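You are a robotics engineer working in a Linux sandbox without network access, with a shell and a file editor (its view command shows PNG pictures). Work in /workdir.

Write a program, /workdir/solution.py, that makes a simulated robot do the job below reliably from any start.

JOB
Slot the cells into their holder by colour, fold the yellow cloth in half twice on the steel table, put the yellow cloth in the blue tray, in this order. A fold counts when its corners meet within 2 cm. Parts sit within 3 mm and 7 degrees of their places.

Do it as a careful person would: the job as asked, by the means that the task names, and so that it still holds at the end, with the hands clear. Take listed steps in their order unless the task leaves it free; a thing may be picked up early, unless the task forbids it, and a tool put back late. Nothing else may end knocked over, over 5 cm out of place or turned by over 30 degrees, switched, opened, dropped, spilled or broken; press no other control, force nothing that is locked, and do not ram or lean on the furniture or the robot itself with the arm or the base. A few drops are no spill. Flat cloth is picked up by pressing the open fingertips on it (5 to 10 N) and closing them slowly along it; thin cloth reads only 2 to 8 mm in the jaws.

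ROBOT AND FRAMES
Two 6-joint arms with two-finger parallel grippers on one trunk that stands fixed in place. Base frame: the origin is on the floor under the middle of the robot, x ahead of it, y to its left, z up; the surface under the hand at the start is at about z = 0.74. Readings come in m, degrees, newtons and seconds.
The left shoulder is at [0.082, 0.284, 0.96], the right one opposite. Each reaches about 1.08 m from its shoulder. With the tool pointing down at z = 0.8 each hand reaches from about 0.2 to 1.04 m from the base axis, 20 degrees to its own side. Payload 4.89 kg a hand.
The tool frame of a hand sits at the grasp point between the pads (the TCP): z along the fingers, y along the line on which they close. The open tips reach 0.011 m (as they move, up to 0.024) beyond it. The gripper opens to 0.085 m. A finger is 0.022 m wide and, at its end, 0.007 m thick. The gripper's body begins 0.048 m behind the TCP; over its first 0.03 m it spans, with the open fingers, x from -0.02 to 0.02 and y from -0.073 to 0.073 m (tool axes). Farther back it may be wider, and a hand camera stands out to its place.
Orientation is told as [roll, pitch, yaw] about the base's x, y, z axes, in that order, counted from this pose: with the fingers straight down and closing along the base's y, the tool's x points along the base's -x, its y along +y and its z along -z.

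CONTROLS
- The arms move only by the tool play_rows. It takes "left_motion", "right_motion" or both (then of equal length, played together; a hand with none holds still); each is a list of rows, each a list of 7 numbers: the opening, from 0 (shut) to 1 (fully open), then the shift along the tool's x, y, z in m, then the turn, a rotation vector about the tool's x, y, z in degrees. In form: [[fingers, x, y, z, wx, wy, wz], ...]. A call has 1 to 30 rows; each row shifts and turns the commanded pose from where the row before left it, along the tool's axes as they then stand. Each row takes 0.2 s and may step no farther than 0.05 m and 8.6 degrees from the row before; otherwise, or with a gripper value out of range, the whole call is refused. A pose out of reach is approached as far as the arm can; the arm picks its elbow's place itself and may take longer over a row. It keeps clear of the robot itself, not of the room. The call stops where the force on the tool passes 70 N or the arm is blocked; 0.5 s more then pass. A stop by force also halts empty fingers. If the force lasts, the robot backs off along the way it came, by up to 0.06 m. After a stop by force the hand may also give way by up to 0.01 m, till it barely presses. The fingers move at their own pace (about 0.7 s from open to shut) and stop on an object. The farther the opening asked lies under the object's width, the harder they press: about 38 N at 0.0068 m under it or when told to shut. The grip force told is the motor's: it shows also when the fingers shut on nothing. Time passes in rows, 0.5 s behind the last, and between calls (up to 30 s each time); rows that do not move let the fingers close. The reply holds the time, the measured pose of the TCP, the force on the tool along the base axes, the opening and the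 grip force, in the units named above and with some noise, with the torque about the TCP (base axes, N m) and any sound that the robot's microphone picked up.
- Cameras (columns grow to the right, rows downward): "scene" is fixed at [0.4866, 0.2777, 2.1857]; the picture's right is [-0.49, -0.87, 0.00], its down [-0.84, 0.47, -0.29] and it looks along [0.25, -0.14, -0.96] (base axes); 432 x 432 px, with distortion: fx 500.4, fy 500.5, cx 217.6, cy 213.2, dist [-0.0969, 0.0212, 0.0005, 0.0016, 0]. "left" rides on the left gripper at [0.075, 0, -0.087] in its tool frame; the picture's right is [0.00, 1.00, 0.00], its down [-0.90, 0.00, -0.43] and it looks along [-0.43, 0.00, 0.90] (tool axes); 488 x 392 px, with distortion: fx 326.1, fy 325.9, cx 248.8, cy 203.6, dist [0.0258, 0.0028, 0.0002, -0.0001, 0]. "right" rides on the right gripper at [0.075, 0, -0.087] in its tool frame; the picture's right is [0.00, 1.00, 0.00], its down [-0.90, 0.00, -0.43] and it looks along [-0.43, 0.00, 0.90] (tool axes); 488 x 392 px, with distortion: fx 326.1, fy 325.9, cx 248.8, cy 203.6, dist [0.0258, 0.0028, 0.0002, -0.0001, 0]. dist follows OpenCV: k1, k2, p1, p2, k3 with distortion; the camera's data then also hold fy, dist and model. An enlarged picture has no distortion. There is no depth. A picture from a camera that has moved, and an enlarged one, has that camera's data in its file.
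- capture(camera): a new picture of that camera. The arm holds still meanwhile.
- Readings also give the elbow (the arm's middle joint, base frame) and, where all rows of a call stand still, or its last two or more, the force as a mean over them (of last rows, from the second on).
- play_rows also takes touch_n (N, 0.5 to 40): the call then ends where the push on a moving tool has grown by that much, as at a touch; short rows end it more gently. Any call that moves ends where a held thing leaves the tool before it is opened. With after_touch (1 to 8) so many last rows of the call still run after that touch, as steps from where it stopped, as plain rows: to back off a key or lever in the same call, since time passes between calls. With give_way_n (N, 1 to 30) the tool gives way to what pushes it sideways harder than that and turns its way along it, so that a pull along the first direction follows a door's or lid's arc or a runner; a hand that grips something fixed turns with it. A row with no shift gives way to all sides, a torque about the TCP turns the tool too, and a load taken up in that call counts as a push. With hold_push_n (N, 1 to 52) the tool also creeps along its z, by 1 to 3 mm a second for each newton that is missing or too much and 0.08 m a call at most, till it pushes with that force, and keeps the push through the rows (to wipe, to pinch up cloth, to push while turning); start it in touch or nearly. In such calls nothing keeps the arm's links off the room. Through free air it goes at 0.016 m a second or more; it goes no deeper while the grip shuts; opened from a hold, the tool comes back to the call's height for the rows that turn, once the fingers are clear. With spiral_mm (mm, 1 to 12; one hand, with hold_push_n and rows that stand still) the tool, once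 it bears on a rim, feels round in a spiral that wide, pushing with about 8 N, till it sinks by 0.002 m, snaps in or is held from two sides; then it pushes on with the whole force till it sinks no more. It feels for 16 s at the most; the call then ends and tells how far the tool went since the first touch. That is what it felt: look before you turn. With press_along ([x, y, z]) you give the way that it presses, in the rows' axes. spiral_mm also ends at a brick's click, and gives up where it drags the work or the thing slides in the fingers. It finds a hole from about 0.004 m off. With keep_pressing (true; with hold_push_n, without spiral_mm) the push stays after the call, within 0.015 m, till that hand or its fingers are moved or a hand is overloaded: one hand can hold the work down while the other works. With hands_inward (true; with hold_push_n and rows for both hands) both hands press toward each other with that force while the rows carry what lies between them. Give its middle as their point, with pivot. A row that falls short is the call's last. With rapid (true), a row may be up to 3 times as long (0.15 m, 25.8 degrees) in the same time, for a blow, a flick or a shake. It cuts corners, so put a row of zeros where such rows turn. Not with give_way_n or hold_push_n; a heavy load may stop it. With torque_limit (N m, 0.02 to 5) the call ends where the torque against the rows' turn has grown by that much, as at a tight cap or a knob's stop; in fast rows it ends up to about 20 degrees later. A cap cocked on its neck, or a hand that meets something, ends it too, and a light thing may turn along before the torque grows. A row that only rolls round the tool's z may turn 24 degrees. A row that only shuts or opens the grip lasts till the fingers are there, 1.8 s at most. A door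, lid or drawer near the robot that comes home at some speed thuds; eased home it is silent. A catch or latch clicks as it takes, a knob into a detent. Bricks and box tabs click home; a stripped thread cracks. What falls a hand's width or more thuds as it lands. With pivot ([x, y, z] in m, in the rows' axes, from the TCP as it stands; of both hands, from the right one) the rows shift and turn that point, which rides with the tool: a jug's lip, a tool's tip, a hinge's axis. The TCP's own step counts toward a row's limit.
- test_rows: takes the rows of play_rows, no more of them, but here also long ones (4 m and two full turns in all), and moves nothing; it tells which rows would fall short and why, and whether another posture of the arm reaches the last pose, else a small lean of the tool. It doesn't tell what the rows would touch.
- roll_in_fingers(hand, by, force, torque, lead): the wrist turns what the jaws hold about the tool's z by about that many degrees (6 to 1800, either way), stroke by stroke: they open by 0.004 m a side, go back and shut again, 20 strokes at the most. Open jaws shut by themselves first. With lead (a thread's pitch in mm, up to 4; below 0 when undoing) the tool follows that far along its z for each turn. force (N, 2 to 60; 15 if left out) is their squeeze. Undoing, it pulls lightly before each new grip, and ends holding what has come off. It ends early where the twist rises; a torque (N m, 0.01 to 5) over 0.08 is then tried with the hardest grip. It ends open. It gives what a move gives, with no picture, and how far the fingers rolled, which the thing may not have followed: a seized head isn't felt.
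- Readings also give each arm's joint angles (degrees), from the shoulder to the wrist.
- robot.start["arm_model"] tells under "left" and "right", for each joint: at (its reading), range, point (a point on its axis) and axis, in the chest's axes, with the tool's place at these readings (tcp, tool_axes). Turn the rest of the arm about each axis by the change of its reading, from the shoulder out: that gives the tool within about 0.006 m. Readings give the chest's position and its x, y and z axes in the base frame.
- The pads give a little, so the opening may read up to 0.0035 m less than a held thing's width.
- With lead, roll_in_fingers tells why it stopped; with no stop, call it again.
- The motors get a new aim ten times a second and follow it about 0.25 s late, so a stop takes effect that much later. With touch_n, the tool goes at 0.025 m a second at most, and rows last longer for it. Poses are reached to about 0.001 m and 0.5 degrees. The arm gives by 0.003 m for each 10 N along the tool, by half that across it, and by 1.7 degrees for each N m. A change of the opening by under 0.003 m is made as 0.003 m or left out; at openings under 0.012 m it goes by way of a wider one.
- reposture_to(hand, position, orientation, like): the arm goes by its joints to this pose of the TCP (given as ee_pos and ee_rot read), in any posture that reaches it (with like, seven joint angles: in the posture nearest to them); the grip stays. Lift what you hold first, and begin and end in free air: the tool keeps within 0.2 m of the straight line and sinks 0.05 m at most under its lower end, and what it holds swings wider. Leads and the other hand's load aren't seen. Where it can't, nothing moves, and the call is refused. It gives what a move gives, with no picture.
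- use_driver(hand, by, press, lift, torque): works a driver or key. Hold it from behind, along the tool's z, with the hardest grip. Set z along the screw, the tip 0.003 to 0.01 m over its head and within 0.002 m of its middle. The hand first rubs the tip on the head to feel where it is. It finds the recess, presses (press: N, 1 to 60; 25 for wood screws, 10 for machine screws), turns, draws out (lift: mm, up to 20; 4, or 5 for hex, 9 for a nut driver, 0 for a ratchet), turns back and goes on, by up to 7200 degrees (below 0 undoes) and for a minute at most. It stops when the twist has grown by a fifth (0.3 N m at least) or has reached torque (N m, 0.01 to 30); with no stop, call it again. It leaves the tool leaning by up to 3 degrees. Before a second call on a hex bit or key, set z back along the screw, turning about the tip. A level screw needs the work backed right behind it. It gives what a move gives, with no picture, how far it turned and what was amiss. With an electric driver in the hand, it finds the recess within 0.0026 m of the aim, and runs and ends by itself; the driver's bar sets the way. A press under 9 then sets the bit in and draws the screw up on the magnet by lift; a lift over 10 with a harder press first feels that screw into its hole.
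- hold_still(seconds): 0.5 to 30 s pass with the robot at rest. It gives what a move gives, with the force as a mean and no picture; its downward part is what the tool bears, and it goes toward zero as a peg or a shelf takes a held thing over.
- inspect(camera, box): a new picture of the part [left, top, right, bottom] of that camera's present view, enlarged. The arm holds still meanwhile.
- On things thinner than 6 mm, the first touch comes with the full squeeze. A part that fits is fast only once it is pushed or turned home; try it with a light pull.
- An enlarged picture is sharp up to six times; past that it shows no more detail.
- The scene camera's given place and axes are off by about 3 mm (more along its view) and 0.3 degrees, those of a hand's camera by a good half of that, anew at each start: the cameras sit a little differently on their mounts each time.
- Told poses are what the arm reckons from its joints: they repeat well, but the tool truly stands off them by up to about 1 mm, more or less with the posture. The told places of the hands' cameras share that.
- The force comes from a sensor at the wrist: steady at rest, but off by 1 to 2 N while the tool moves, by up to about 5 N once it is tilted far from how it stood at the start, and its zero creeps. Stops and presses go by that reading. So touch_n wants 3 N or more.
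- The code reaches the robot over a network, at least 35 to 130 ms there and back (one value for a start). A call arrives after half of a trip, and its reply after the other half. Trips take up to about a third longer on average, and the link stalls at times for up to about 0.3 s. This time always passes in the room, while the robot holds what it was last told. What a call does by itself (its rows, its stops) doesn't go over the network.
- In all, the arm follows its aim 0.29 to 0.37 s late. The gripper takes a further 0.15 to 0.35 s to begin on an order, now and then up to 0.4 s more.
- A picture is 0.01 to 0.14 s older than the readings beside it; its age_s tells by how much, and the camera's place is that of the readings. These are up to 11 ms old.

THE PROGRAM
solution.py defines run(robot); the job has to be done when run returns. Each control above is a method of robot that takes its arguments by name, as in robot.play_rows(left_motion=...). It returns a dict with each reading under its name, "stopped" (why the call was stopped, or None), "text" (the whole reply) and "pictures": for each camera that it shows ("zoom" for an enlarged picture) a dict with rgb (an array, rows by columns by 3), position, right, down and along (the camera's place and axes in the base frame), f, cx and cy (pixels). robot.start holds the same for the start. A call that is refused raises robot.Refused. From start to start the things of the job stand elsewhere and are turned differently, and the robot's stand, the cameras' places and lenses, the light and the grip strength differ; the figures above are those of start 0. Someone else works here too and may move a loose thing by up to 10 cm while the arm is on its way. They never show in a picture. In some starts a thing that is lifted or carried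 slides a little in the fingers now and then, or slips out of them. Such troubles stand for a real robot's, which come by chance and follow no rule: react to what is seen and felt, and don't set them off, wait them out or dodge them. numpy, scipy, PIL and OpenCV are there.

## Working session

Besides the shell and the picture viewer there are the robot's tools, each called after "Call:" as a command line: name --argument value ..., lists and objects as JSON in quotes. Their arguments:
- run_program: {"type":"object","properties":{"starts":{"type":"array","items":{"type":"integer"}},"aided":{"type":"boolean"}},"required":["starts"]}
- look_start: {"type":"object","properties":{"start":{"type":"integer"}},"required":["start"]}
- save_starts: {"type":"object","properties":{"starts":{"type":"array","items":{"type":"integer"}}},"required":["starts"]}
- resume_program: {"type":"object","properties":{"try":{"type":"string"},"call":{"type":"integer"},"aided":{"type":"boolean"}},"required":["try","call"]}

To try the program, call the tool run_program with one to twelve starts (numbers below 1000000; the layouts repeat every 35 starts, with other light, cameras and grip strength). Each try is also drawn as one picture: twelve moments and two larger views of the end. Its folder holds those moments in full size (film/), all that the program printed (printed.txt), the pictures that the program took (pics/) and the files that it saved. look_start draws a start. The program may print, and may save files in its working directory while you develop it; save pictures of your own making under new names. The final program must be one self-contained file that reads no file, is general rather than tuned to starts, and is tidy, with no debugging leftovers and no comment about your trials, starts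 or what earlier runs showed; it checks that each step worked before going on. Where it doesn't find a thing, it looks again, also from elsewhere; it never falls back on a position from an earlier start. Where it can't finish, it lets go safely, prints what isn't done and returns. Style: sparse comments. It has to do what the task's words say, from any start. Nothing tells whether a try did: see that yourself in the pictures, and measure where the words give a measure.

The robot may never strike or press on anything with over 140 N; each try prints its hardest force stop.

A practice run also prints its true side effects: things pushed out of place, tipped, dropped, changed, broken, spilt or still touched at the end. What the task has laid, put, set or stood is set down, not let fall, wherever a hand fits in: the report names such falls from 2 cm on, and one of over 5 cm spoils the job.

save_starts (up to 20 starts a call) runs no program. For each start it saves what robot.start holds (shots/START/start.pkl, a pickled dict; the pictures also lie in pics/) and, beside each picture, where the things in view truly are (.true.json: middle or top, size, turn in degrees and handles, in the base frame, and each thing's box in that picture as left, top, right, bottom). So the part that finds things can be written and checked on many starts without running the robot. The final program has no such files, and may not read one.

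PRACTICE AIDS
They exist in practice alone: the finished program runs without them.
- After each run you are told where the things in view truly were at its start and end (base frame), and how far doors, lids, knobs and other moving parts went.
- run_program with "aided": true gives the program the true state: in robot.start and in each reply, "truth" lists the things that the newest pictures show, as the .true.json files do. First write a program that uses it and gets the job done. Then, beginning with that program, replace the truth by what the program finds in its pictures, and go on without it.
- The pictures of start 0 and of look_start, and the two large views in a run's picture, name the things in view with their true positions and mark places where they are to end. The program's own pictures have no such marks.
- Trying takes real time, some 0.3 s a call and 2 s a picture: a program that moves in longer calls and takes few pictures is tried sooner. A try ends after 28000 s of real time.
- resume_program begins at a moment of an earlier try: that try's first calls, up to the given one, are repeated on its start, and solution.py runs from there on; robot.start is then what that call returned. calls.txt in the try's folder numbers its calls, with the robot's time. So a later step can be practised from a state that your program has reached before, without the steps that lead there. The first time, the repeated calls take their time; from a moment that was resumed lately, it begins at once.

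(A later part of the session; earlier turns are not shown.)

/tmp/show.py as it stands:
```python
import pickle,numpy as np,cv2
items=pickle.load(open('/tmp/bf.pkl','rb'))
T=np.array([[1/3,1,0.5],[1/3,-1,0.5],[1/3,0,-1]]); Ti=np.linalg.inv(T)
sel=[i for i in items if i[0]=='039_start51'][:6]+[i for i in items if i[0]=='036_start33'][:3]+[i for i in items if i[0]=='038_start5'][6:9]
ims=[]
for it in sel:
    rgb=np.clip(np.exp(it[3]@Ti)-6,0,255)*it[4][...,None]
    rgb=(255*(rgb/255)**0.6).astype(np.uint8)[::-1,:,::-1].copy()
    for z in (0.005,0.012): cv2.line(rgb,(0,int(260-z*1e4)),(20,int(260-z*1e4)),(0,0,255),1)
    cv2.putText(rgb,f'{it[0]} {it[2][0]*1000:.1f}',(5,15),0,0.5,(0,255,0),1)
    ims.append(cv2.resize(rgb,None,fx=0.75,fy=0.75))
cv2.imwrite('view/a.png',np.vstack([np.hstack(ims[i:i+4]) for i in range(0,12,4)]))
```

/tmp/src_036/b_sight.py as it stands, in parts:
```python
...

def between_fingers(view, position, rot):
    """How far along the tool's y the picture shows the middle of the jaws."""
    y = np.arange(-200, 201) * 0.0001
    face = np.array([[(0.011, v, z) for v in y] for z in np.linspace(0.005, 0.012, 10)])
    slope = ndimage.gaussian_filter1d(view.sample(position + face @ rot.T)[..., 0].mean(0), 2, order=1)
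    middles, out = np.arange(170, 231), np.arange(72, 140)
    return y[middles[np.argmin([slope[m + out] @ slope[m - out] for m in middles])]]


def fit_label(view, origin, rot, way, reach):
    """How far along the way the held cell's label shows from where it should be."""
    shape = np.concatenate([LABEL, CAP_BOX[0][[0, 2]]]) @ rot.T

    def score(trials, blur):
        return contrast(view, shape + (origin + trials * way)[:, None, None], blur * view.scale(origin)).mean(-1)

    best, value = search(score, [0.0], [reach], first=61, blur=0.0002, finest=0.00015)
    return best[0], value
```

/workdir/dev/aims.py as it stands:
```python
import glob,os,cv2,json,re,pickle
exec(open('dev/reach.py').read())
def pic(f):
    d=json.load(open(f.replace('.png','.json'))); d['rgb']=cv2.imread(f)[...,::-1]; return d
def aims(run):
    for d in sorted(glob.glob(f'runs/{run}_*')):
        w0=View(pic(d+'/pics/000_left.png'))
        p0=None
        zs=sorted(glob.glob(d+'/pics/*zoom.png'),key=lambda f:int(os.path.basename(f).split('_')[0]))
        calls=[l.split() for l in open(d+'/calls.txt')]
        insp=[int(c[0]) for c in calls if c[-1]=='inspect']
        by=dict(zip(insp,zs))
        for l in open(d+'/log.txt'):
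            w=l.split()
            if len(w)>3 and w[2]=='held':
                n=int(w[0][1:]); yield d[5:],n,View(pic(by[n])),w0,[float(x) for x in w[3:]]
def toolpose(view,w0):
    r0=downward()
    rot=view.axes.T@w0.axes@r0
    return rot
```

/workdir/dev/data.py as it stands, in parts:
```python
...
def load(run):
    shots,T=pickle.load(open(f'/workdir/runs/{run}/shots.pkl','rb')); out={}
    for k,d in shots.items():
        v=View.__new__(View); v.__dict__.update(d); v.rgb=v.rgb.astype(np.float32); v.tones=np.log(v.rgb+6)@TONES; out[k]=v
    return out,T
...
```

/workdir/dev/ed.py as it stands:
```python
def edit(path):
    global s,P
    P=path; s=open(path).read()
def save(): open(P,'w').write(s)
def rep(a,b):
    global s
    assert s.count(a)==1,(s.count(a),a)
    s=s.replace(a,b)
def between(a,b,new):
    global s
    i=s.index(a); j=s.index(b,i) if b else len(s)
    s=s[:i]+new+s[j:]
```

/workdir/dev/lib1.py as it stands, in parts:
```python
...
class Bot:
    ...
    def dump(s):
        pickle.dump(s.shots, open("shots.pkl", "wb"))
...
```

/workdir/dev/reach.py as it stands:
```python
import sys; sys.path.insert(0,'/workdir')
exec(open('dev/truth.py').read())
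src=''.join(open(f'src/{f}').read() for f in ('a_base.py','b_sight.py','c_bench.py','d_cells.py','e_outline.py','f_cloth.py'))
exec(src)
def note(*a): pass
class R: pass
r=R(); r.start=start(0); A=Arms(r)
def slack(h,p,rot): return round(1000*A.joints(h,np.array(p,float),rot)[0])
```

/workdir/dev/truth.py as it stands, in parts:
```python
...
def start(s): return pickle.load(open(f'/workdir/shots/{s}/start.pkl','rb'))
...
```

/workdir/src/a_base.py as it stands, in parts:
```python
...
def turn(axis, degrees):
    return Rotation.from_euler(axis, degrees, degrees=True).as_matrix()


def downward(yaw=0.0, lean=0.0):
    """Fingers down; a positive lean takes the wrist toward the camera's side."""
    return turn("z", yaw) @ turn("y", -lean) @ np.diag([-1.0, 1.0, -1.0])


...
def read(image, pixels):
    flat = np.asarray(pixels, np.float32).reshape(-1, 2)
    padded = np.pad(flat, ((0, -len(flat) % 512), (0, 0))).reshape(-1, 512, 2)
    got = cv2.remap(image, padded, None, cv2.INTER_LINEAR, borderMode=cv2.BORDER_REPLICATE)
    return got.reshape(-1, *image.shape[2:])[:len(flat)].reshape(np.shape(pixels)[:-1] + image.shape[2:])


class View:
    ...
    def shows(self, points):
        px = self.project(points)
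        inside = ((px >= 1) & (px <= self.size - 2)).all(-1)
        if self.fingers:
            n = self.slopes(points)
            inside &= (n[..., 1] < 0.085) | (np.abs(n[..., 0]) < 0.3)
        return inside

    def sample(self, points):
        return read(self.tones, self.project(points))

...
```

```bash
cd /workdir && cat > dev/bf.py <<'EOF'
exec(open('dev/aims.py').read())
items=[]; offs={}
for run in ('036','038','039'):
    for name,n,view,w0,held in aims(run):
        k=int(name.split('start')[1])
        if k not in offs:
            st=pickle.load(open(f'shots/{k}/start.pkl','rb'))
            r0=turn('xyz',st['left_ee_rot'])@downward()
            offs[k]=(r0.T@(w0.origin-np.array(st['left_ee_pos'])), w0.axes@r0)
            print(k,offs[k][0].round(4),offs[k][1][2].round(3),round(w0.focal[0]),w0.size)
        rot=view.axes.T@offs[k][1]
        pos=view.origin-rot@offs[k][0]
        ys=np.arange(-250,251)*0.0001; zs=np.arange(-200,261)*0.0001
        face=np.array([[(0.011,v,z) for v in ys] for z in zs])
        img=view.sample(pos+face@rot.T); sh=view.shows(pos+face@rot.T)
        items.append((name,n,held,img.astype(np.float32),sh,between_fingers(view,pos,rot)))
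pickle.dump(items,open('/tmp/bf.pkl','wb'))
print(max(abs(i[5]-i[2][0]) for i in items))
EOF
python3 dev/bf.py; python3 /tmp/show.py
```

```text
0 [ 0.0747  0.0007 -0.0882] [-0.43   0.     0.903] 326 [488 392]
10 [ 0.0748  0.0001 -0.0882] [-0.43  -0.001  0.903] 326 [488 392]
11 [ 0.0755  0.0006 -0.0877] [-0.429  0.     0.903] 326 [488 392]
18 [ 0.0747  0.0001 -0.0882] [-0.43  -0.001  0.903] 326 [488 392]
2 [ 0.0749  0.0006 -0.0883] [-0.43  -0.001  0.903] 326 [488 392]
21 [ 0.0753 -0.0004 -0.0883] [-0.431 -0.     0.903] 326 [488 392]
25 [ 0.0753 -0.0004 -0.0883] [-0.43  -0.001  0.903] 326 [488 392]
32 [ 0.0745 -0.0002 -0.0882] [-0.43  -0.     0.903] 326 [488 392]
33 [ 0.0747 -0.0002 -0.0879] [-0.431 -0.001  0.903] 326 [488 392]
4 [ 0.0745  0.     -0.0882] [-0.431  0.001  0.903] 326 [488 392]
6 [ 0.075   0.0002 -0.0879] [-0.431 -0.001  0.902] 326 [488 392]
9 [ 0.0752  0.0005 -0.0881] [-0.431 -0.001  0.902] 326 [488 392]
19 [ 0.0744  0.0005 -0.0881] [-0.429  0.     0.903] 326 [488 392]
20 [ 0.0747 -0.0003 -0.0879] [-0.431 -0.001  0.903] 326 [488 392]
24 [ 0.0745 -0.0003 -0.0883] [-0.43   0.     0.903] 326 [488 392]
26 [ 0.0754 -0.0001 -0.0878] [-0.432  0.001  0.902] 326 [488 392]
3 [ 0.0745 -0.0004 -0.0883] [-0.43   0.001  0.903] 326 [488 392]
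34 [ 0.0753 -0.0007 -0.0882] [-0.43   0.002  0.903] 326 [488 392]
5 [ 0.0754 -0.0004 -0.0878] [-0.43  -0.002  0.903] 326 [488 392]
36 [ 0.0753  0.     -0.0878] [-0.429 -0.     0.903] 326 [488 392]
42 [ 0.0754  0.0003 -0.0882] [-0.43  -0.     0.903] 326 [488 392]
43 [ 0.0747  0.     -0.088 ] [-0.432  0.001  0.902] 326 [488 392]
47 [ 0.0756  0.0001 -0.0879] [-0.43  -0.001  0.903] 326 [488 392]
48 [ 0.0757  0.0002 -0.0881] [-0.43  -0.001  0.903] 326 [488 392]
49 [ 0.0742  0.0001 -0.0881] [-0.43  -0.001  0.903] 326 [488 392]
50 [ 0.0746 -0.0003 -0.0882] [-0.431 -0.002  0.902] 326 [488 392]
51 [ 0.075  -0.0005 -0.0883] [-0.431  0.     0.902] 326 [488 392]
52 [ 0.0755 -0.0001 -0.0884] [-0.431 -0.002  0.902] 326 [488 392]
57 [ 0.0748 -0.0002 -0.0879] [-0.43   0.002  0.903] 326 [488 392]
58 [ 0.0755 -0.0002 -0.0883] [-0.43   0.001  0.903] 326 [488 392]
62 [ 0.0747  0.0004 -0.0881] [-0.43   0.001  0.903] 326 [488 392]
0.006
```

View /workdir/view/a.png

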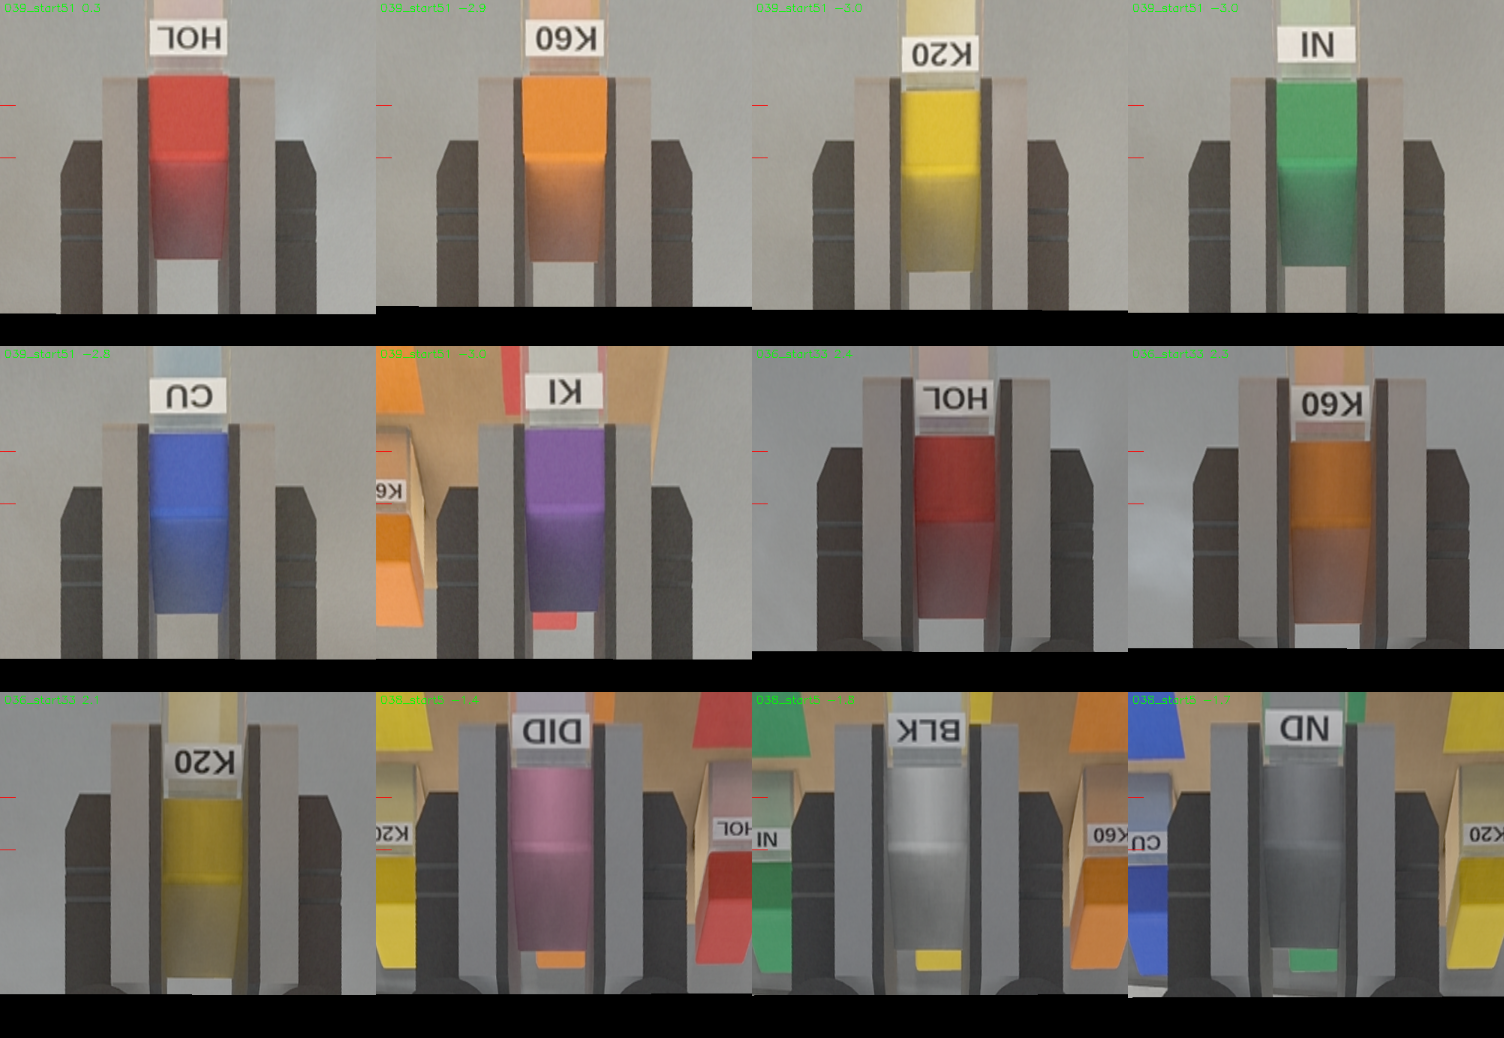

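```bash
cd /workdir && cat > /tmp/bf2.py <<'EOF'
import pickle,numpy as np,itertools
from scipy import ndimage
from collections import defaultdict
items=pickle.load(open('/tmp/bf.pkl','rb'))
D=defaultdict(list)
for it in items:
    prof=it[3][180:250,50:451,0].mean(0)
    y=np.arange(-200,201)*0.0001
    slope=ndimage.gaussian_filter1d(prof,2,order=1)
    trials=np.array(list(itertools.product(np.arange(-50,51)*0.0001,np.arange(0.85,1.15,0.01))))
    edges=trials[:,:1]+trials[:,1:]*np.array([-0.0124,-0.0074,0.0074,0.0124])
    v=np.sqrt(np.maximum(np.interp(edges,y,slope)*[1,-1,1,-1],0)).sum(1)
    b=trials[v.argmax()]
    D[it[0]].append((b[0]*1000,b[1],v.max(),it[2][0]*1000))
for k,v in D.items():
    v=np.array(v); print(k,(v[:,0]-v[:,3]).round(1),v[:,1].min().round(2),v[:,1].max().round(2),v[:,2].min().round(2), v[:,0].round(1) if k.endswith('51') else '')
EOF
python3 /tmp/bf2.py; grep -h "held\|SLID" runs/039_start51/log.txt
```

```text
036_start0 [ 0.2  0.3  0.1  0.4  0.5  0.2  0.2 -0.1  0.6  0.2] 0.99 0.99 1.69 
036_start10 [-0.5 -0.3  0.4 -0.1 -0.2 -0.2 -0.1 -0.4  0.   0. ] 0.99 0.99 1.6 
036_start11 [0.6 0.6 0.9 0.4 0.5 0.7 0.5 0.6 0.5 0.6] 1.0 1.0 1.82 
036_start18 [-0.3  0.3 -0.3 -0.3 -0.2 -0.3 -0.1 -0.1 -0.1 -0.1] 0.99 0.99 1.63 
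036_start2 [ 0.2  0.2  0.3  0.1  0.3  0.4  0.3  0.   0.2 -0.2] 0.98 0.98 1.57 
036_start21 [-0.1  0.2 -0.3  0.1  0.   0.1  0.2  0.   0.1] 1.01 1.01 1.58 
036_start25 [ 0.1  0.3  0.1  0.5  0.3  0.2  0.3 -0.1  0.3  0.4] 0.99 0.99 1.71 
036_start32 [ 0.  -0.4  0.  -0.5  0.   0.   0.1  0.1  0.  -0.2] 0.99 0.99 1.77 
036_start33 [-0.2 -0.1  0.1  0.  -0.3  0.  -0.2  0.   0.1  0.4] 1.01 1.01 1.79 
036_start4 [-0.2  0.2  0.1 -0.2  0.1  0.  -0.2 -0.1  0.  -0.2] 0.99 0.99 1.69 
036_start6 [-0.1 -0.1  0.  -0.4 -0.3 -0.2  0.  -0.3 -0.2 -0.2] 1.02 1.02 1.61 
036_start9 [ 0.  -0.4  0.2  0.  -0.1  0.1 -0.4  0.1 -0.3  0.2] 1.01 1.02 1.76 
038_start0 [0.3 0.1 0.3 0.3 0.3 0.1 0.2 0.2 0.6 0.4] 0.99 0.99 1.71 
038_start19 [0.2 0.4 0.4 0.2 0.3 0.3 0.7 0.5 0.3 0.3] 0.96 0.96 1.73 
038_start2 [0.3 0.1 0.1 0.3 0.4 0.3 0.3 0.2 0.2 0. ] 0.98 0.98 1.56 
038_start20 [-0.1 -0.1  0.1  0.  -0.1  0.2  0.   0.1 -0.2 -0.3] 1.0 1.0 1.71 
038_start21 [-0.1  0.2  0.   0.2  0.   0.1  0.1  0.1  0.1  0. ] 1.01 1.01 1.58 
038_start24 [-0.2 -0.2 -0.3 -0.2  0.1  0.   0.   0.   0.1  0. ] 1.01 1.01 1.61 
038_start26 [-0.1  0.4  0.2  0.   0.4  0.2  0.5  0.3  0.2 -0.1] 1.0 1.0 1.69 
038_start3 [ 0.  -0.2  0.   0.1  0.3  0.   0.  -0.2  0.1  0. ] 0.99 0.99 1.6 
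038_start34 [-0.3 -0.2 -0.3 -0.   0.  -0.4 -0.1 -0.1 -0.4 -0.3] 1.03 1.03 1.57 
038_start4 [-0.1 -0.2  0.1  0.1  0.1  0.   0.  -0.4  0.   0. ] 0.99 0.99 1.69 
038_start5 [-0.1 -0.   0.1  0.1  0.1 -0.  -0.4  0.1 -0.   0.2] 0.99 0.99 1.77 
038_start6 [ 0.  -0.3  0.  -0.3  0.2  0.  -0.2 -0.3  0.  -0.3] 1.02 1.02 1.62 
039_start36 [-0.4 -0.7 -0.3 -0.3 -0.2 -0.5 -0.3 -0.6 -0.5 -0.4] 0.99 0.99 1.73 
039_start42 [-0.1  0.  -0.2 -0.7  0.  -0.2 -0.3  0.   0.  -0.3] 0.99 0.99 1.59 
039_start43 [-0.6  0.1 -0.2  0.2  0.  -0.1  0.1 -0.1 -0.1 -0.2] 1.02 1.02 1.77 
039_start47 [ 0.   0.  -0.3 -0.1  0.2 -0.4  0.1  0.1 -0.1 -0.1] 1.01 1.01 1.62 
039_start48 [ 0.  -0.2 -0.1  0.  -0.3  0.1 -0.3  0.   0.1 -0.1] 1.03 1.03 1.72 
039_start49 [ 0.2 -0.3  0.2  0.   0.  -0.2  0.2 -0.3  0.   0. ] 1.01 1.01 1.65 
039_start50 [ 0.  -0.1 -0.1 -0.2 -0.1 -0.3  0.   0.   0.1 -0.1] 1.0 1.0 1.65 
039_start51 [-0.2  3.   3.1  3.1  2.9  3.1 -2.9  3.1 -2.9 -0.1] 0.93 0.93 1.74 [0.1 0.1 0.1 0.1 0.1 0.1 0.1 0.1 0.1 0.1]
039_start52 [ 0.3  0.1  0.2  0.1  0.6  0.3  0.   0.1 -0.1  0.1] 0.99 0.99 1.72 
039_start57 [-0.2  0.1 -0.1 -0.1  0.2 -0.2  0.3  0.3  0.  -0.1] 1.02 1.02 1.66 
039_start58 [-0.2 -0.1 -0.3  0.1  0.1  0.   0.1  0.  -0.3  0.2] 1.0 1.0 1.82 
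039_start62 [-0.1  0.4  0.1  0.2  0.4  0.3  0.3  0.3  0.2  0.1] 0.98 0.99 1.6 
[39 60]   held 0.0003 -0.0011 0.7875 0.0123
[52 78]   held -0.0029 -0.0007 0.5204 0.0123
[56 87]   SPIRAL [ -1.0191  -2.1222 -17.9834] [-0.6 -0.4  1.4] stopped in row 3 (left hand): it sank and bears again, or is held from two sides; the commanded pose is now the measured one
[69 107]   held -0.003 0.0007 0.4986 0.0123
[73 117]   SPIRAL [ -0.4204  -3.4993 -18.2029] [-0.3 -0.4  0.6] stopped in row 3 (left hand): it sank and bears again, or is held from two sides; the commanded pose is now the measured one
[86 137]   held -0.003 -0.0007 0.6271 0.0123
[90 148]   SPIRAL [  1.0855  -3.5667 -17.9896] [-0.5  0.   1.6] stopped in row 3 (left hand): it sank and bears again, or is held from two sides; the commanded pose is now the measured one
[104 174]   held -0.0028 0.0007 0.6061 0.0123
[108 183]   SPIRAL [ -0.8424  -1.8282 -18.1984] [-0.6 -0.5  1.4] stopped in row 3 (left hand): it sank and bears again, or is held from two sides; the commanded pose is now the measured one
[119 199]   held -0.003 -0.0004 0.7304 0.0123
[123 209]   SPIRAL [ -1.835   -1.4115 -18.3836] [-0.3 -0.7  1.5] stopped in row 3 (left hand): it sank and bears again, or is held from two sides; the commanded pose is now the measured one
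[134 224]   held 0.003 0.0006 0.5154 0.0123
[138 234]   SPIRAL [  0.0339   2.3846 -18.1785] [-0.3 -0.6  1.4] stopped in row 3 (left hand): it sank and bears again, or is held from two sides; the commanded pose is now the measured one
[149 249]   held -0.003 0.0007 0.3781 0.0123
[153 260]   SPIRAL [  0.1838  -3.0216 -17.0089] [ 0.7 -0.6  1.4] stopped in row 3 (left hand): it sank and bears again, or is held from two sides; the commanded pose is now the measured one
[164 275]   held 0.003 0.0008 0.5148 0.0123
[168 284]   SPIRAL [ -0.0044   2.6925 -17.9074] [ 0.3 -0.8  1.1] stopped in row 3 (left hand): it sank and bears again, or is held from two sides; the commanded pose is now the measured one
[179 299]   held 0.0002 -0.0 0.7886 0.0123
[213 357] TROUBLE stopped in row 14 (right hand): the held thing left the tool; the commanded pose is now the measured one
```

```bash
cd /workdir && python3 - <<'EOF'
exec(open('dev/ed.py').read())
edit('src/b_sight.py')
between('def between_fingers','def fit_label','''def between_fingers(view, position, rot):
    """How far along the tool's y the picture shows the middle of the jaws, whose light plates lie between dark parts."""
    y = np.arange(-200, 201) * 0.0001
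    face = np.array([[(0.011, v, z) for v in y] for z in np.linspace(-0.002, 0.005, 15)])
    slope = ndimage.gaussian_filter1d(view.sample(position + face @ rot.T)[..., 0].mean(0), 2, order=1)
    middles, scales = np.array(list(itertools.product(y[140:261], np.arange(0.85, 1.15, 0.01)))).T
    edges = middles[:, None] + scales[:, None] * [-0.0124, -0.0074, 0.0074, 0.0124]
    return middles[np.argmax(np.sqrt(np.maximum(np.interp(edges, y, slope) * [1, -1, 1, -1], 0)).sum(1))]


''')
save()
EOF
cat runs/039_start50/log.txt | sed -n '/CELLS DONE/,$p' | cut -c1-260
```

```text
[183 295] CELLS DONE
[195 315] edge 0.5702
[199 324] look [ 0.1543 -0.1112] [0.2345 0.1636] -2.0546 0.7208 
[199 324]   halfway 0.1115 [0.008, 0.0154, 0.0386] [-0.279, 0.267] 0.2787
[199 324] spread {'left': (array([ 0.6292, -0.0457]), -136.13104593285883, -90), 'right': (array([ 0.7372, -0.1743]), 41.253345746826994, -90)} [(array([ 0.668, -0.176]), 0.02), (array([ 0.753, -0.193]), 0.98), (array([ 0.808, -0.159]), 0.23), (array([ 0.806, 
[201 328]   agreed 0.9714
[204 334]   widths [0.0023, 0.0017]
[208 339]   stretch 0.2051 0.5697
[209 342] TROUBLE stopped in row 15 (right hand): the held thing left the tool; the commanded pose is now the measured one
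[219 366] look [0.1152 0.0841] [0.2041 0.2961] -11.6878 0.6316 
[221 368] look [0.1173 0.0812] [0.2029 0.2964] -12.3308 0.6421 
[221 368]   halfway 0.1949 [0.023, 0.027, 0.0253] [-0.457, 0.463] 0.3892
[221 368] spread {'left': (array([0.7708, 0.0984]), -86.30758775404365, -90), 'right': (array([ 0.6481, -0.0375]), -26.40157904760018, 90)} [(array([0.575, 0.032]), 0.56), (array([ 0.637, -0.059]), 0.91), (array([ 0.708, -0.057]), 0.31), (array([0.795, 0.1  ])
[223 372]   agreed 0.9184
[226 385]   widths [0.0032, 0.0029]
[230 390]   stretch 0.2193 0.2229
[231 393]   widths [0.0032, 0.0029]
[237 399]   stretch 0.2515 2.35
[238 404]   widths [0.0032, 0.0029]
[242 413] look [ 0.2079 -0.016 ] [0.2859 0.3315] -12.115 0.8489 
[242 413]   halfway 0.2697 [0.001, 0.0202, 0.0049] [0.153, -0.022] 0.8108
[242 413] spread {'left': (array([0.8773, 0.1025]), -58.74867031768724, -90), 'right': (array([ 0.8456, -0.1756]), 5.91682440266483, 90)} [(array([ 0.609, -0.133]), 0.98), (array([ 0.848, -0.2  ]), 0.54), (array([ 0.89, -0.17]), 0.2), (array([0.898, 0.115]), 0
[244 418]   agreed 0.8163
[247 430]   widths [0.0061, 0.0067]
[248 431]   stretch 0.2787 2.7279
[249 435]   widths [0.0029, 0.0023]
[254 441]   stretch 0.2689 2.9032
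[255 446]   widths [0.0029, 0.0023]
[259 455] look [ 0.2148 -0.0139] [0.2806 0.317 ] -7.9925 0.8641 
[261 457] look [ 0.2146 -0.0139] [0.2805 0.3171] -8.0458 0.8632 
[261 457]   halfway 0.2696 [0.0008, 0.0204, 0.0016] [0.159, -0.017] 0.7739
[261 457] spread {'left': (array([0.6841, 0.1026]), -124.12983327645875, -90), 'right': (array([ 0.6453, -0.135 ]), 127.17900557712079, 90)} [(array([ 0.626, -0.15 ]), 0.95), (array([ 0.876, -0.185]), 0.38), (array([ 0.911, -0.123]), 0.45), (array([0.899, 0.12
[263 461]   agreed 0.9932
[266 474]   widths [0.0049, 0.0]
[266 474] TROUBLE it is not in the fingers
[275 494] look [ 0.2109 -0.013 ] [0.2849 0.3168] -7.2382 0.8562 
[275 494]   halfway 0.314 [0.0254, 0.0065, 0.0016] [0.042, -0.076] 0.7788
[275 494] spread {'left': (array([0.8729, 0.109 ]), -49.8254939147331, -90), 'right': (array([ 0.886 , -0.1242]), 89.82783976262826, 90)} [(array([ 0.626, -0.15 ]), 0.79), (array([ 0.874, -0.181]), 0.25), (array([ 0.911, -0.124]), 0.4), (array([0.892, 0.125]),
[277 499]   agreed 0.8714
[280 511]   widths [0.0055, 0.0043]
[281 513]   stretch 0.234 -0.0468
[282 516]   widths [0.0032, 0.0029]
[287 521]   stretch 0.2622 2.102
[288 525]   widths [0.0032, 0.0029]
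[292 536] look [0.2016 0.0022] [0.3071 0.3182] -13.5284 0.8444 
[294 537] look [0.203  0.0014] [0.3071 0.3177] -14.1351 0.8449 
[294 537]   halfway 0.2666 [0.0041, 0.0215, 0.002] [0.168, -0.026] 0.8305
[294 537] spread {'left': (array([0.6784, 0.129 ]), -129.07024360997661, -90), 'right': (array([ 0.6135, -0.0975]), 127.52172927413415, 90)} [(array([ 0.594, -0.112]), 0.56), (array([ 0.894, -0.149]), 0.15), (array([0.893, 0.12 ]), 0.21), (array([0.719, 0.178]
[294 537] bring [-0.043  -0.0305] 14.2847
[294 537] slide right [ 0.7532 -0.0186] 82.8576 [ 0.7158 -0.0534] 14.2847
[304 557] look [ 0.1838 -0.015 ] [0.3123 0.3174] -7.7669 0.8796 
[304 557]   halfway 0.3143 [0.0263, 0.0013, 0.0021] [0.054, -0.11] 0.8788
[304 557] spread {'left': (array([0.6415, 0.1002]), -121.41556662568479, -90), 'right': (array([ 0.6004, -0.1322]), 129.54871910211838, 90)} [(array([ 0.581, -0.148]), 0.83), (array([ 0.893, -0.152]), 0.19), (array([0.885, 0.114]), 0.52), (array([0.675, 0.155]
[304 557] bring [-0.0238 -0.0141] -89.2987
[304 557] slide right [ 0.744 -0.025] 134.6494 [ 0.7201 -0.0192] -89.2987
[314 581] look [ 0.15   -0.0026] [0.268 0.311] 37.503 0.8171 
[314 581]   halfway 0.2888 [0.0107, 0.0099, 0.0104] [-0.2, -0.121] 0.6863
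[314 581] spread {'left': (array([0.6981, 0.1057]), 23.106100051926717, -90), 'right': (array([ 0.8747, -0.0197]), 95.96406643073692, 90)} [(array([ 0.878, -0.071]), 0.28), (array([ 0.899, -0.017]), 0.71), (array([0.758, 0.13 ]), 0.12), (array([0.688, 0.128]),
[314 581] bring [ 0.01   -0.0264] -55.3818
[314 581] slide right [ 0.7302 -0.0226] 117.6909 [ 0.7194 -0.0486] -55.3818
[324 604] look [ 0.1517 -0.0273] [0.2541 0.3145] 8.9922 0.7529 
[324 604]   halfway 0.27 [0.0107, 0.012, 0.0134] [-0.422, 0.092] 0.6064
[324 604] spread {'left': (array([0.7606, 0.0607]), -12.069848794524091, -90), 'right': (array([ 0.8461, -0.1338]), 66.32950807024204, 90)} [(array([ 0.82 , -0.171]), 0.15), (array([ 0.869, -0.144]), 0.95), (array([0.823, 0.048]), 0.15), (array([0.766, 0.085])
[324 604] bring [ 0.0083 -0.0017] -24.2457
[324 604] shake right [ 0.8461 -0.1338] 66.3295
[326 607]   agreed 0.9024
[329 615]   widths [0.002]
[337 634] look [ 0.0833 -0.1348] [0.1532 0.3459] -12.5269 0.5708 
[339 636] look [ 0.0827 -0.1315] [0.1527 0.346 ] -12.6743 0.5711 
[339 636]   halfway 0.3131 [0.0326, 0.0307, 0.0202] [-0.922, -0.883] 0.3041
[339 636] spread {'left': (array([0.6763, 0.0164]), -29.17048358804422, 90), 'right': (array([ 0.6024, -0.1527]), 130.22593107982192, 90)} [(array([ 0.584, -0.168]), 0.63), (array([ 0.613, -0.283]), 0.38), (array([ 0.629, -0.304]), 0.89), (array([ 0.658, -0.28
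[341 641]   agreed 0.9381
[344 654]   widths [0.0023, 0.0041]
[346 657]   stretch 0.1949 2.0212
[347 662]   widths [0.0023, 0.0035]
[351 665]   stretch 0.2174 2.1505
[352 670]   widths [0.0023, 0.0035]
[356 680] look [ 0.21   -0.0469] [0.2717 0.314 ] 21.5613 0.8068 
[358 681] look [ 0.2097 -0.0467] [0.2716 0.3143] 21.4456 0.8066 
[358 681]   halfway 0.3015 [0.0047, 0.0025, 0.0159] [0.001, -0.134] 0.6938
[358 681] spread {'left': (array([0.6282, 0.0368]), -121.0602351444312, -90), 'right': (array([ 0.7268, -0.2107]), 153.18616351469893, 90)} [(array([ 0.716, -0.233]), 0.65), (array([ 0.871, -0.145]), 0.02), (array([0.867, 0.103]), 0.82), (array([0.607, 0.049])
[360 687]   agreed 0.9841
[363 700]   widths [0.0043, 0.0049]
[364 702]   stretch 0.2669 0.1386
[365 705]   widths [0.0023, 0.0003]
[365 705] TROUBLE it is not in the fingers
[375 728] look [0.0682 0.0755] [0.1899 0.3086] 2.0115 0.6808 
[377 731] look [0.0681 0.0742] [0.1906 0.3086] 2.0048 0.6887 
[377 731]   halfway 0.3006 [0.0294, 0.0249, 0.0224] [-0.546, -0.926] 0.4082
[377 731] spread {'left': (array([0.6157, 0.2054]), -152.10610526227484, -90), 'right': (array([ 0.599 , -0.0574]), 143.89572854852565, 90)} [(array([ 0.585, -0.077]), 0.34), (array([ 0.66, -0.03]), 0.38), (array([0.734, 0.017]), 0.26), (array([0.73 , 0.165]),
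[379 736]   agreed 0.9952
[382 748]   widths [0.0072, 0.0052]
[383 751]   stretch 0.2632 0.1307
[384 754]   widths [0.0029, 0.0043]
[395 765]   stretch 0.3028 2.2999
[396 770]   widths [0.0029, 0.0041]
[400 779] look [ 0.2846 -0.0362] [0.2718 0.307 ] 35.3045 0.5946 
[402 781] look [ 0.2145 -0.0308] [0.2219 0.3745] -2.4397 0.5961 
[404 782] look [ 0.2874 -0.0364] [0.2804 0.3081] 33.6898 0.58 
[406 783] look [ 0.2153 -0.0309] [0.2199 0.3745] -2.4416 0.5999 
[406 783] TROUBLE the cloth is not in sight
[411 793] look [ 0.2872 -0.0373] [0.2809 0.3085] 33.236 0.5783 
[413 794] look [ 0.2158 -0.0312] [0.2192 0.3743] -2.297 0.6016 
[415 795] look [ 0.2864 -0.0373] [0.2793 0.3081] 33.3372 0.582 
[417 797] look [ 0.2153 -0.0303] [0.2212 0.3755] -2.4709 0.5965 
[417 797] TROUBLE the cloth is not in sight
[422 807] look [ 0.2867 -0.0374] [0.2785 0.3084] 33.6891 0.5834 
[424 809] look [ 0.2165 -0.0306] [0.2179 0.3754] -2.4389 0.6033 
[426 811] look [ 0.2874 -0.0368] [0.2803 0.3081] 33.6994 0.5803 
[428 812] look [ 0.2153 -0.0309] [0.2199 0.3753] -2.4392 0.5997 
[428 812] TROUBLE the cloth is not in sight
[433 822] look [ 0.2875 -0.0361] [0.2808 0.308 ] 33.7233 0.5794 
[435 824] look [ 0.2158 -0.0303] [0.2189 0.3753] -2.4225 0.6011 
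[437 825] look [ 0.2871 -0.0365] [0.2804 0.3079] 33.6812 0.5803 
[439 826] look [ 0.2153 -0.0314] [0.2203 0.3743] -2.2752 0.6008 
[439 826] TROUBLE the cloth is not in sight
[442 832] END 
```

```bash
cd /workdir && cat runs/039_start51/log.txt | sed -n '/CELLS DONE/,$p' | cut -c1-200; cat dev/looks.py
```

```text
[187 308] CELLS DONE
[199 328] edge 0.5694
[203 336] look [ 0.1873 -0.0429] [0.2471 0.1743] -23.3255 0.6772 
[203 336]   halfway 0.1056 [0.0085, 0.0213, 0.025] [-0.101, 0.309] 0.294
[203 336] spread {'left': (array([0.6925, 0.0568]), -169.20160247377413, -90), 'right': (array([ 0.7537, -0.1137]), 27.133720775029758, -90)} [(array([ 0.765, -0.136]), 0.98), (array([ 0.821, -0.11 ])
[205 342]   agreed 0.9796
[208 350]   widths [0.0024, 0.0012]
[212 354]   stretch 0.2167 0.5325
[213 357] TROUBLE stopped in row 14 (right hand): the held thing left the tool; the commanded pose is now the measured one
[223 381] look [0.0827 0.1255] [0.2065 0.2754] -25.0817 0.6496 
[225 383] look [0.0864 0.1226] [0.2059 0.2754] -26.0129 0.6537 
[225 383]   halfway 0.188 [0.028, 0.0193, 0.0258] [-0.678, 0.735] 0.3737
[225 383] spread {'left': (array([0.7546, 0.1445]), -85.09440895348166, -90), 'right': (array([ 0.6504, -0.0008]), -23.26171831154582, 90)} [(array([ 0.641, -0.023]), 0.5), (array([ 0.695, -0.014]), 0
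[227 387]   agreed 0.8952
[230 399]   widths [0.006, 0.0039]
[232 401]   stretch 0.1806 3.0034
[233 405]   widths [0.0033, 0.0039]
[233 405]   stretch 0.1794 2.7994
[234 410]   widths [0.0033, 0.0039]
[238 420] look [0.2117 0.0043] [0.2533 0.2716] -11.8896 0.8618 
[240 421] look [0.2122 0.004 ] [0.2527 0.2721] -11.6212 0.8612 
[240 421]   halfway 0.2367 [0.014, 0.0112, 0.0044] [0.028, 0.081] 0.597
[240 421] spread {'left': (array([0.8738, 0.0976]), -57.97845123452635, -90), 'right': (array([ 0.8605, -0.1168]), 55.36281330044275, 90)} [(array([ 0.637, -0.083]), 0.97), (array([ 0.881, -0.131]), 0
[242 425]   agreed 0.9116
[245 436]   widths [0.0069, 0.0036]
[247 439]   stretch 0.2258 1.0294
[248 441]   widths [0.0033, 0.0033]
[251 445]   stretch 0.2389 2.2039
[252 450]   widths [0.0033, 0.0033]
[256 460] look [0.2119 0.0059] [0.2505 0.3134] -10.6632 0.8982 
[258 461] look [0.2122 0.0061] [0.2503 0.3134] -10.647 0.8979 
[258 461]   halfway 0.3059 [0.0092, 0.0097, 0.0008] [-0.05, -0.018] 0.7098
[258 461] spread {'left': (array([0.717 , 0.1554]), -142.37431888895395, -90), 'right': (array([ 0.652 , -0.1086]), 125.96062719846194, 90)} [(array([ 0.632, -0.123]), 0.98), (array([ 0.889, -0.044]),
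[260 466]   agreed 0.8548
[263 473]   widths [0.0024, 0.0]
[263 473] TROUBLE it is not in the fingers
[272 493] look [0.2048 0.0159] [0.2493 0.3176] -8.4811 0.9087 
[272 493]   halfway 0.3061 [0.0101, 0.0076, 0.0028] [-0.02, -0.048] 0.725
[272 493] spread {'left': (array([0.7088, 0.1546]), -159.521392406289, -90), 'right': (array([ 0.6495, -0.107 ]), 127.12934956802934, 90)} [(array([ 0.63 , -0.122]), 0.99), (array([ 0.893, -0.033]), 0
[274 499]   agreed 0.9857
[277 506]   widths [0.0027, 0.0]
[277 506] TROUBLE it is not in the fingers
[286 527] look [0.2053 0.0267] [0.2563 0.3166] -8.4868 0.8994 
[286 527]   halfway 0.2916 [0.0159, 0.012, 0.0037] [0.082, -0.018] 0.7354
[286 527] spread {'left': (array([0.7023, 0.1536]), -148.85233474603376, -90), 'right': (array([ 0.6481, -0.0944]), 132.5236046701219, 90)} [(array([ 0.63 , -0.111]), 1.0), (array([ 0.897, -0.022]), 0
[288 532]   agreed 0.8976
[291 538]   widths [0.0027, 0.0]
[291 538] TROUBLE it is not in the fingers
[300 558] look [0.201  0.0352] [0.2681 0.3185] -6.7368 0.9011 
[300 558]   halfway 0.2949 [0.0182, 0.0123, 0.0023] [0.098, -0.055] 0.7754
[300 558] spread {'left': (array([0.6952, 0.1616]), -147.94995675105602, -90), 'right': (array([ 0.6398, -0.0904]), 129.717376627185, 90)} [(array([ 0.621, -0.106]), 1.0), (array([ 0.899, -0.018]), 0.
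[302 564]   agreed 0.8905
[305 571]   widths [0.0027, 0.0]
[305 571] TROUBLE it is not in the fingers
[314 592] look [0.1989 0.0421] [0.2763 0.3176] -7.2479 0.9001 
[314 592]   halfway 0.2762 [0.0195, 0.0142, 0.0028] [0.195, -0.047] 0.796
[314 592] spread {'left': (array([0.7408, 0.1828]), -158.68805374648255, -90), 'right': (array([ 0.6332, -0.081 ]), 132.84833052551758, 90)} [(array([ 0.615, -0.098]), 0.96), (array([ 0.899, -0.012]),
[316 597]   agreed 0.9524
[319 603]   widths [0.0027, 0.0]
[319 603] TROUBLE it is not in the fingers
[328 623] look [0.1991 0.0428] [0.2919 0.3219] -7.4137 0.8665 
[328 623]   halfway 0.2622 [0.0048, 0.0118, 0.0041] [0.294, -0.069] 0.8206
[328 623] spread None [(array([ 0.615, -0.099]), 0.99), (array([0.926, 0.173]), 0.81), (array([0.675, 0.185]), 0.03), (array([0.644, 0.161]), 0.04)]
[328 623] bring [-0.0391 -0.0428] 6.4232
[328 623] slide right [0.7585 0.0428] 86.7884 [ 0.7195 -0.0011] 6.4232
[338 642] look [0.1635 0.013 ] [0.3128 0.306 ] -0.0731 0.8459 
[338 642]   halfway 0.2781 [0.0195, 0.0106, 0.0026] [0.18, -0.178] 0.8161
[338 642] spread {'left': (array([0.6288, 0.1173]), -147.43068249524399, -90), 'right': (array([ 0.6058, -0.1196]), 142.37500896991313, 90)} [(array([ 0.591, -0.139]), 0.96), (array([ 0.877, -0.066]),
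[340 648]   agreed 0.9548
[343 660]   widths [0.0027, 0.0072]
[344 662]   stretch 0.2363 2.5178
[345 664]   widths [0.0027, 0.0021]
[349 668]   stretch 0.2419 2.75
[350 672]   widths [0.0027, 0.0021]
[354 683] look [0.1746 0.0321] [0.3139 0.3184] -6.1398 0.934 
[354 683]   halfway 0.3065 [0.002, 0.0017, 0.001] [0.004, 0.02] 0.9408
[354 683] first {'left': (array([0.7623, 0.1725]), -95.90615019239031), 'right': (array([ 0.7312, -0.106 ]), 84.09384980760969)}
[356 687]   agreed 0.9357
[359 693]   widths [0.0024, 0.0024]
[360 697]   widths [0.0024, 0.0024]
[361 701]   widths [0.0024, 0.0024]
[365 711] look [ 0.1182 -0.0015] [0.1597 0.322 ] 0.4018 0.9723 
[365 711]   ends [[0.1947 0.158 ]
 [0.0379 0.1577]] -89.4912 [0.3174 0.3179]
[365 711] slide right [ 0.6871 -0.001 ] -44.7456 [0.7032261823337477, 0.0] 89.4912
[373 727] look [0.138  0.0004] [0.315  0.1591] -1.0918 0.9659 
[373 727]   ends [[-0.0222  0.0812]
 [-0.0289 -0.0737]] -1.2969 [0.3174 0.3179]
[373 727] fold 0.0037 [0.0222 0.0289]
[376 736]   under [array([-2.2, -0.7, -4.6]), array([ 4.9, -1.2,  1.1])]
[377 738]   widths [0.0027, 0.0036]
[378 742]   widths [0.0024, 0.0033]
[380 752]   widths [0.0024, 0.0033]
[382 752]   corners [[ 0.0362  0.0646]
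 [ 0.0441 -0.0869]] 5.5148 0.0658 -0.0124 
[385 754]   corners [[ 0.0373  0.0645]
 [ 0.0441 -0.0881]] 5.1024 0.0663 -0.0131 
[387 755]   down 
[389 760]   opened 
[393 768] look [ 0.1156 -0.0076] [0.1594 0.1624] 3.3838 0.9658 
[393 768]   ends [[ 0.197  -0.0834]
 [ 0.1908  0.0783]] -176.4437 [0.1547 0.1582]
[393 768] slide right [ 0.6852 -0.0074] -88.2218 [0.6226411197073349, 0.0] 176.4437
[402 790] look [0.0528 0.0014] [0.1586 0.1638] 2.7152 0.9605 
[402 790]   ends [[-0.028   0.0802]
 [-0.0239 -0.0827]] 2.417 [0.1547 0.1582]
[405 798]   under [array([ 5.4, -1.8,  1.9])]
[406 800]   widths [0.0039]
[407 803]   widths [0.0039]
[409 806]   tray (array([ 0.788, -0.3  ]), 0.0) (array([ 0.786, -0.3  ]), 0.0) 
[411 814]   widths [0.0039]
[412 814]   down 
[417 822] look [ 0.2205 -0.3037] [0.1625 0.1611] 0.9861 0.9605 
[417 822] settle 0.084
[418 822] END 
import cv2,glob,os,numpy as np,sys
run,first,last=sys.argv[1],int(sys.argv[2]),int(sys.argv[3]); cols=int(sys.argv[4]) if len(sys.argv)>4 else 6
fs=sorted(glob.glob(f'runs/{run}/pics/*_right.png'),key=lambda f:int(os.path.basename(f).split('_')[0]))
fs=[f for f in fs if first<=int(os.path.basename(f).split('_')[0])<=last]
ims=[]; w=1860//cols
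for f in fs[:30]:
    im=cv2.resize(cv2.imread(f),(w,w*392//488),interpolation=cv2.INTER_AREA); cv2.putText(im,os.path.basename(f)[:-4],(3,13),0,0.45,(0,255,0),1); ims.append(im)
while len(ims)%cols: ims.append(0*ims[0])
cv2.imwrite('view/a.png',np.vstack([np.hstack(ims[i:i+cols]) for i in range(0,len(ims),cols)]))
```

```bash
cd /workdir && python3 dev/looks.py 039_start50 195 410 6
```

```text
(no output)
```

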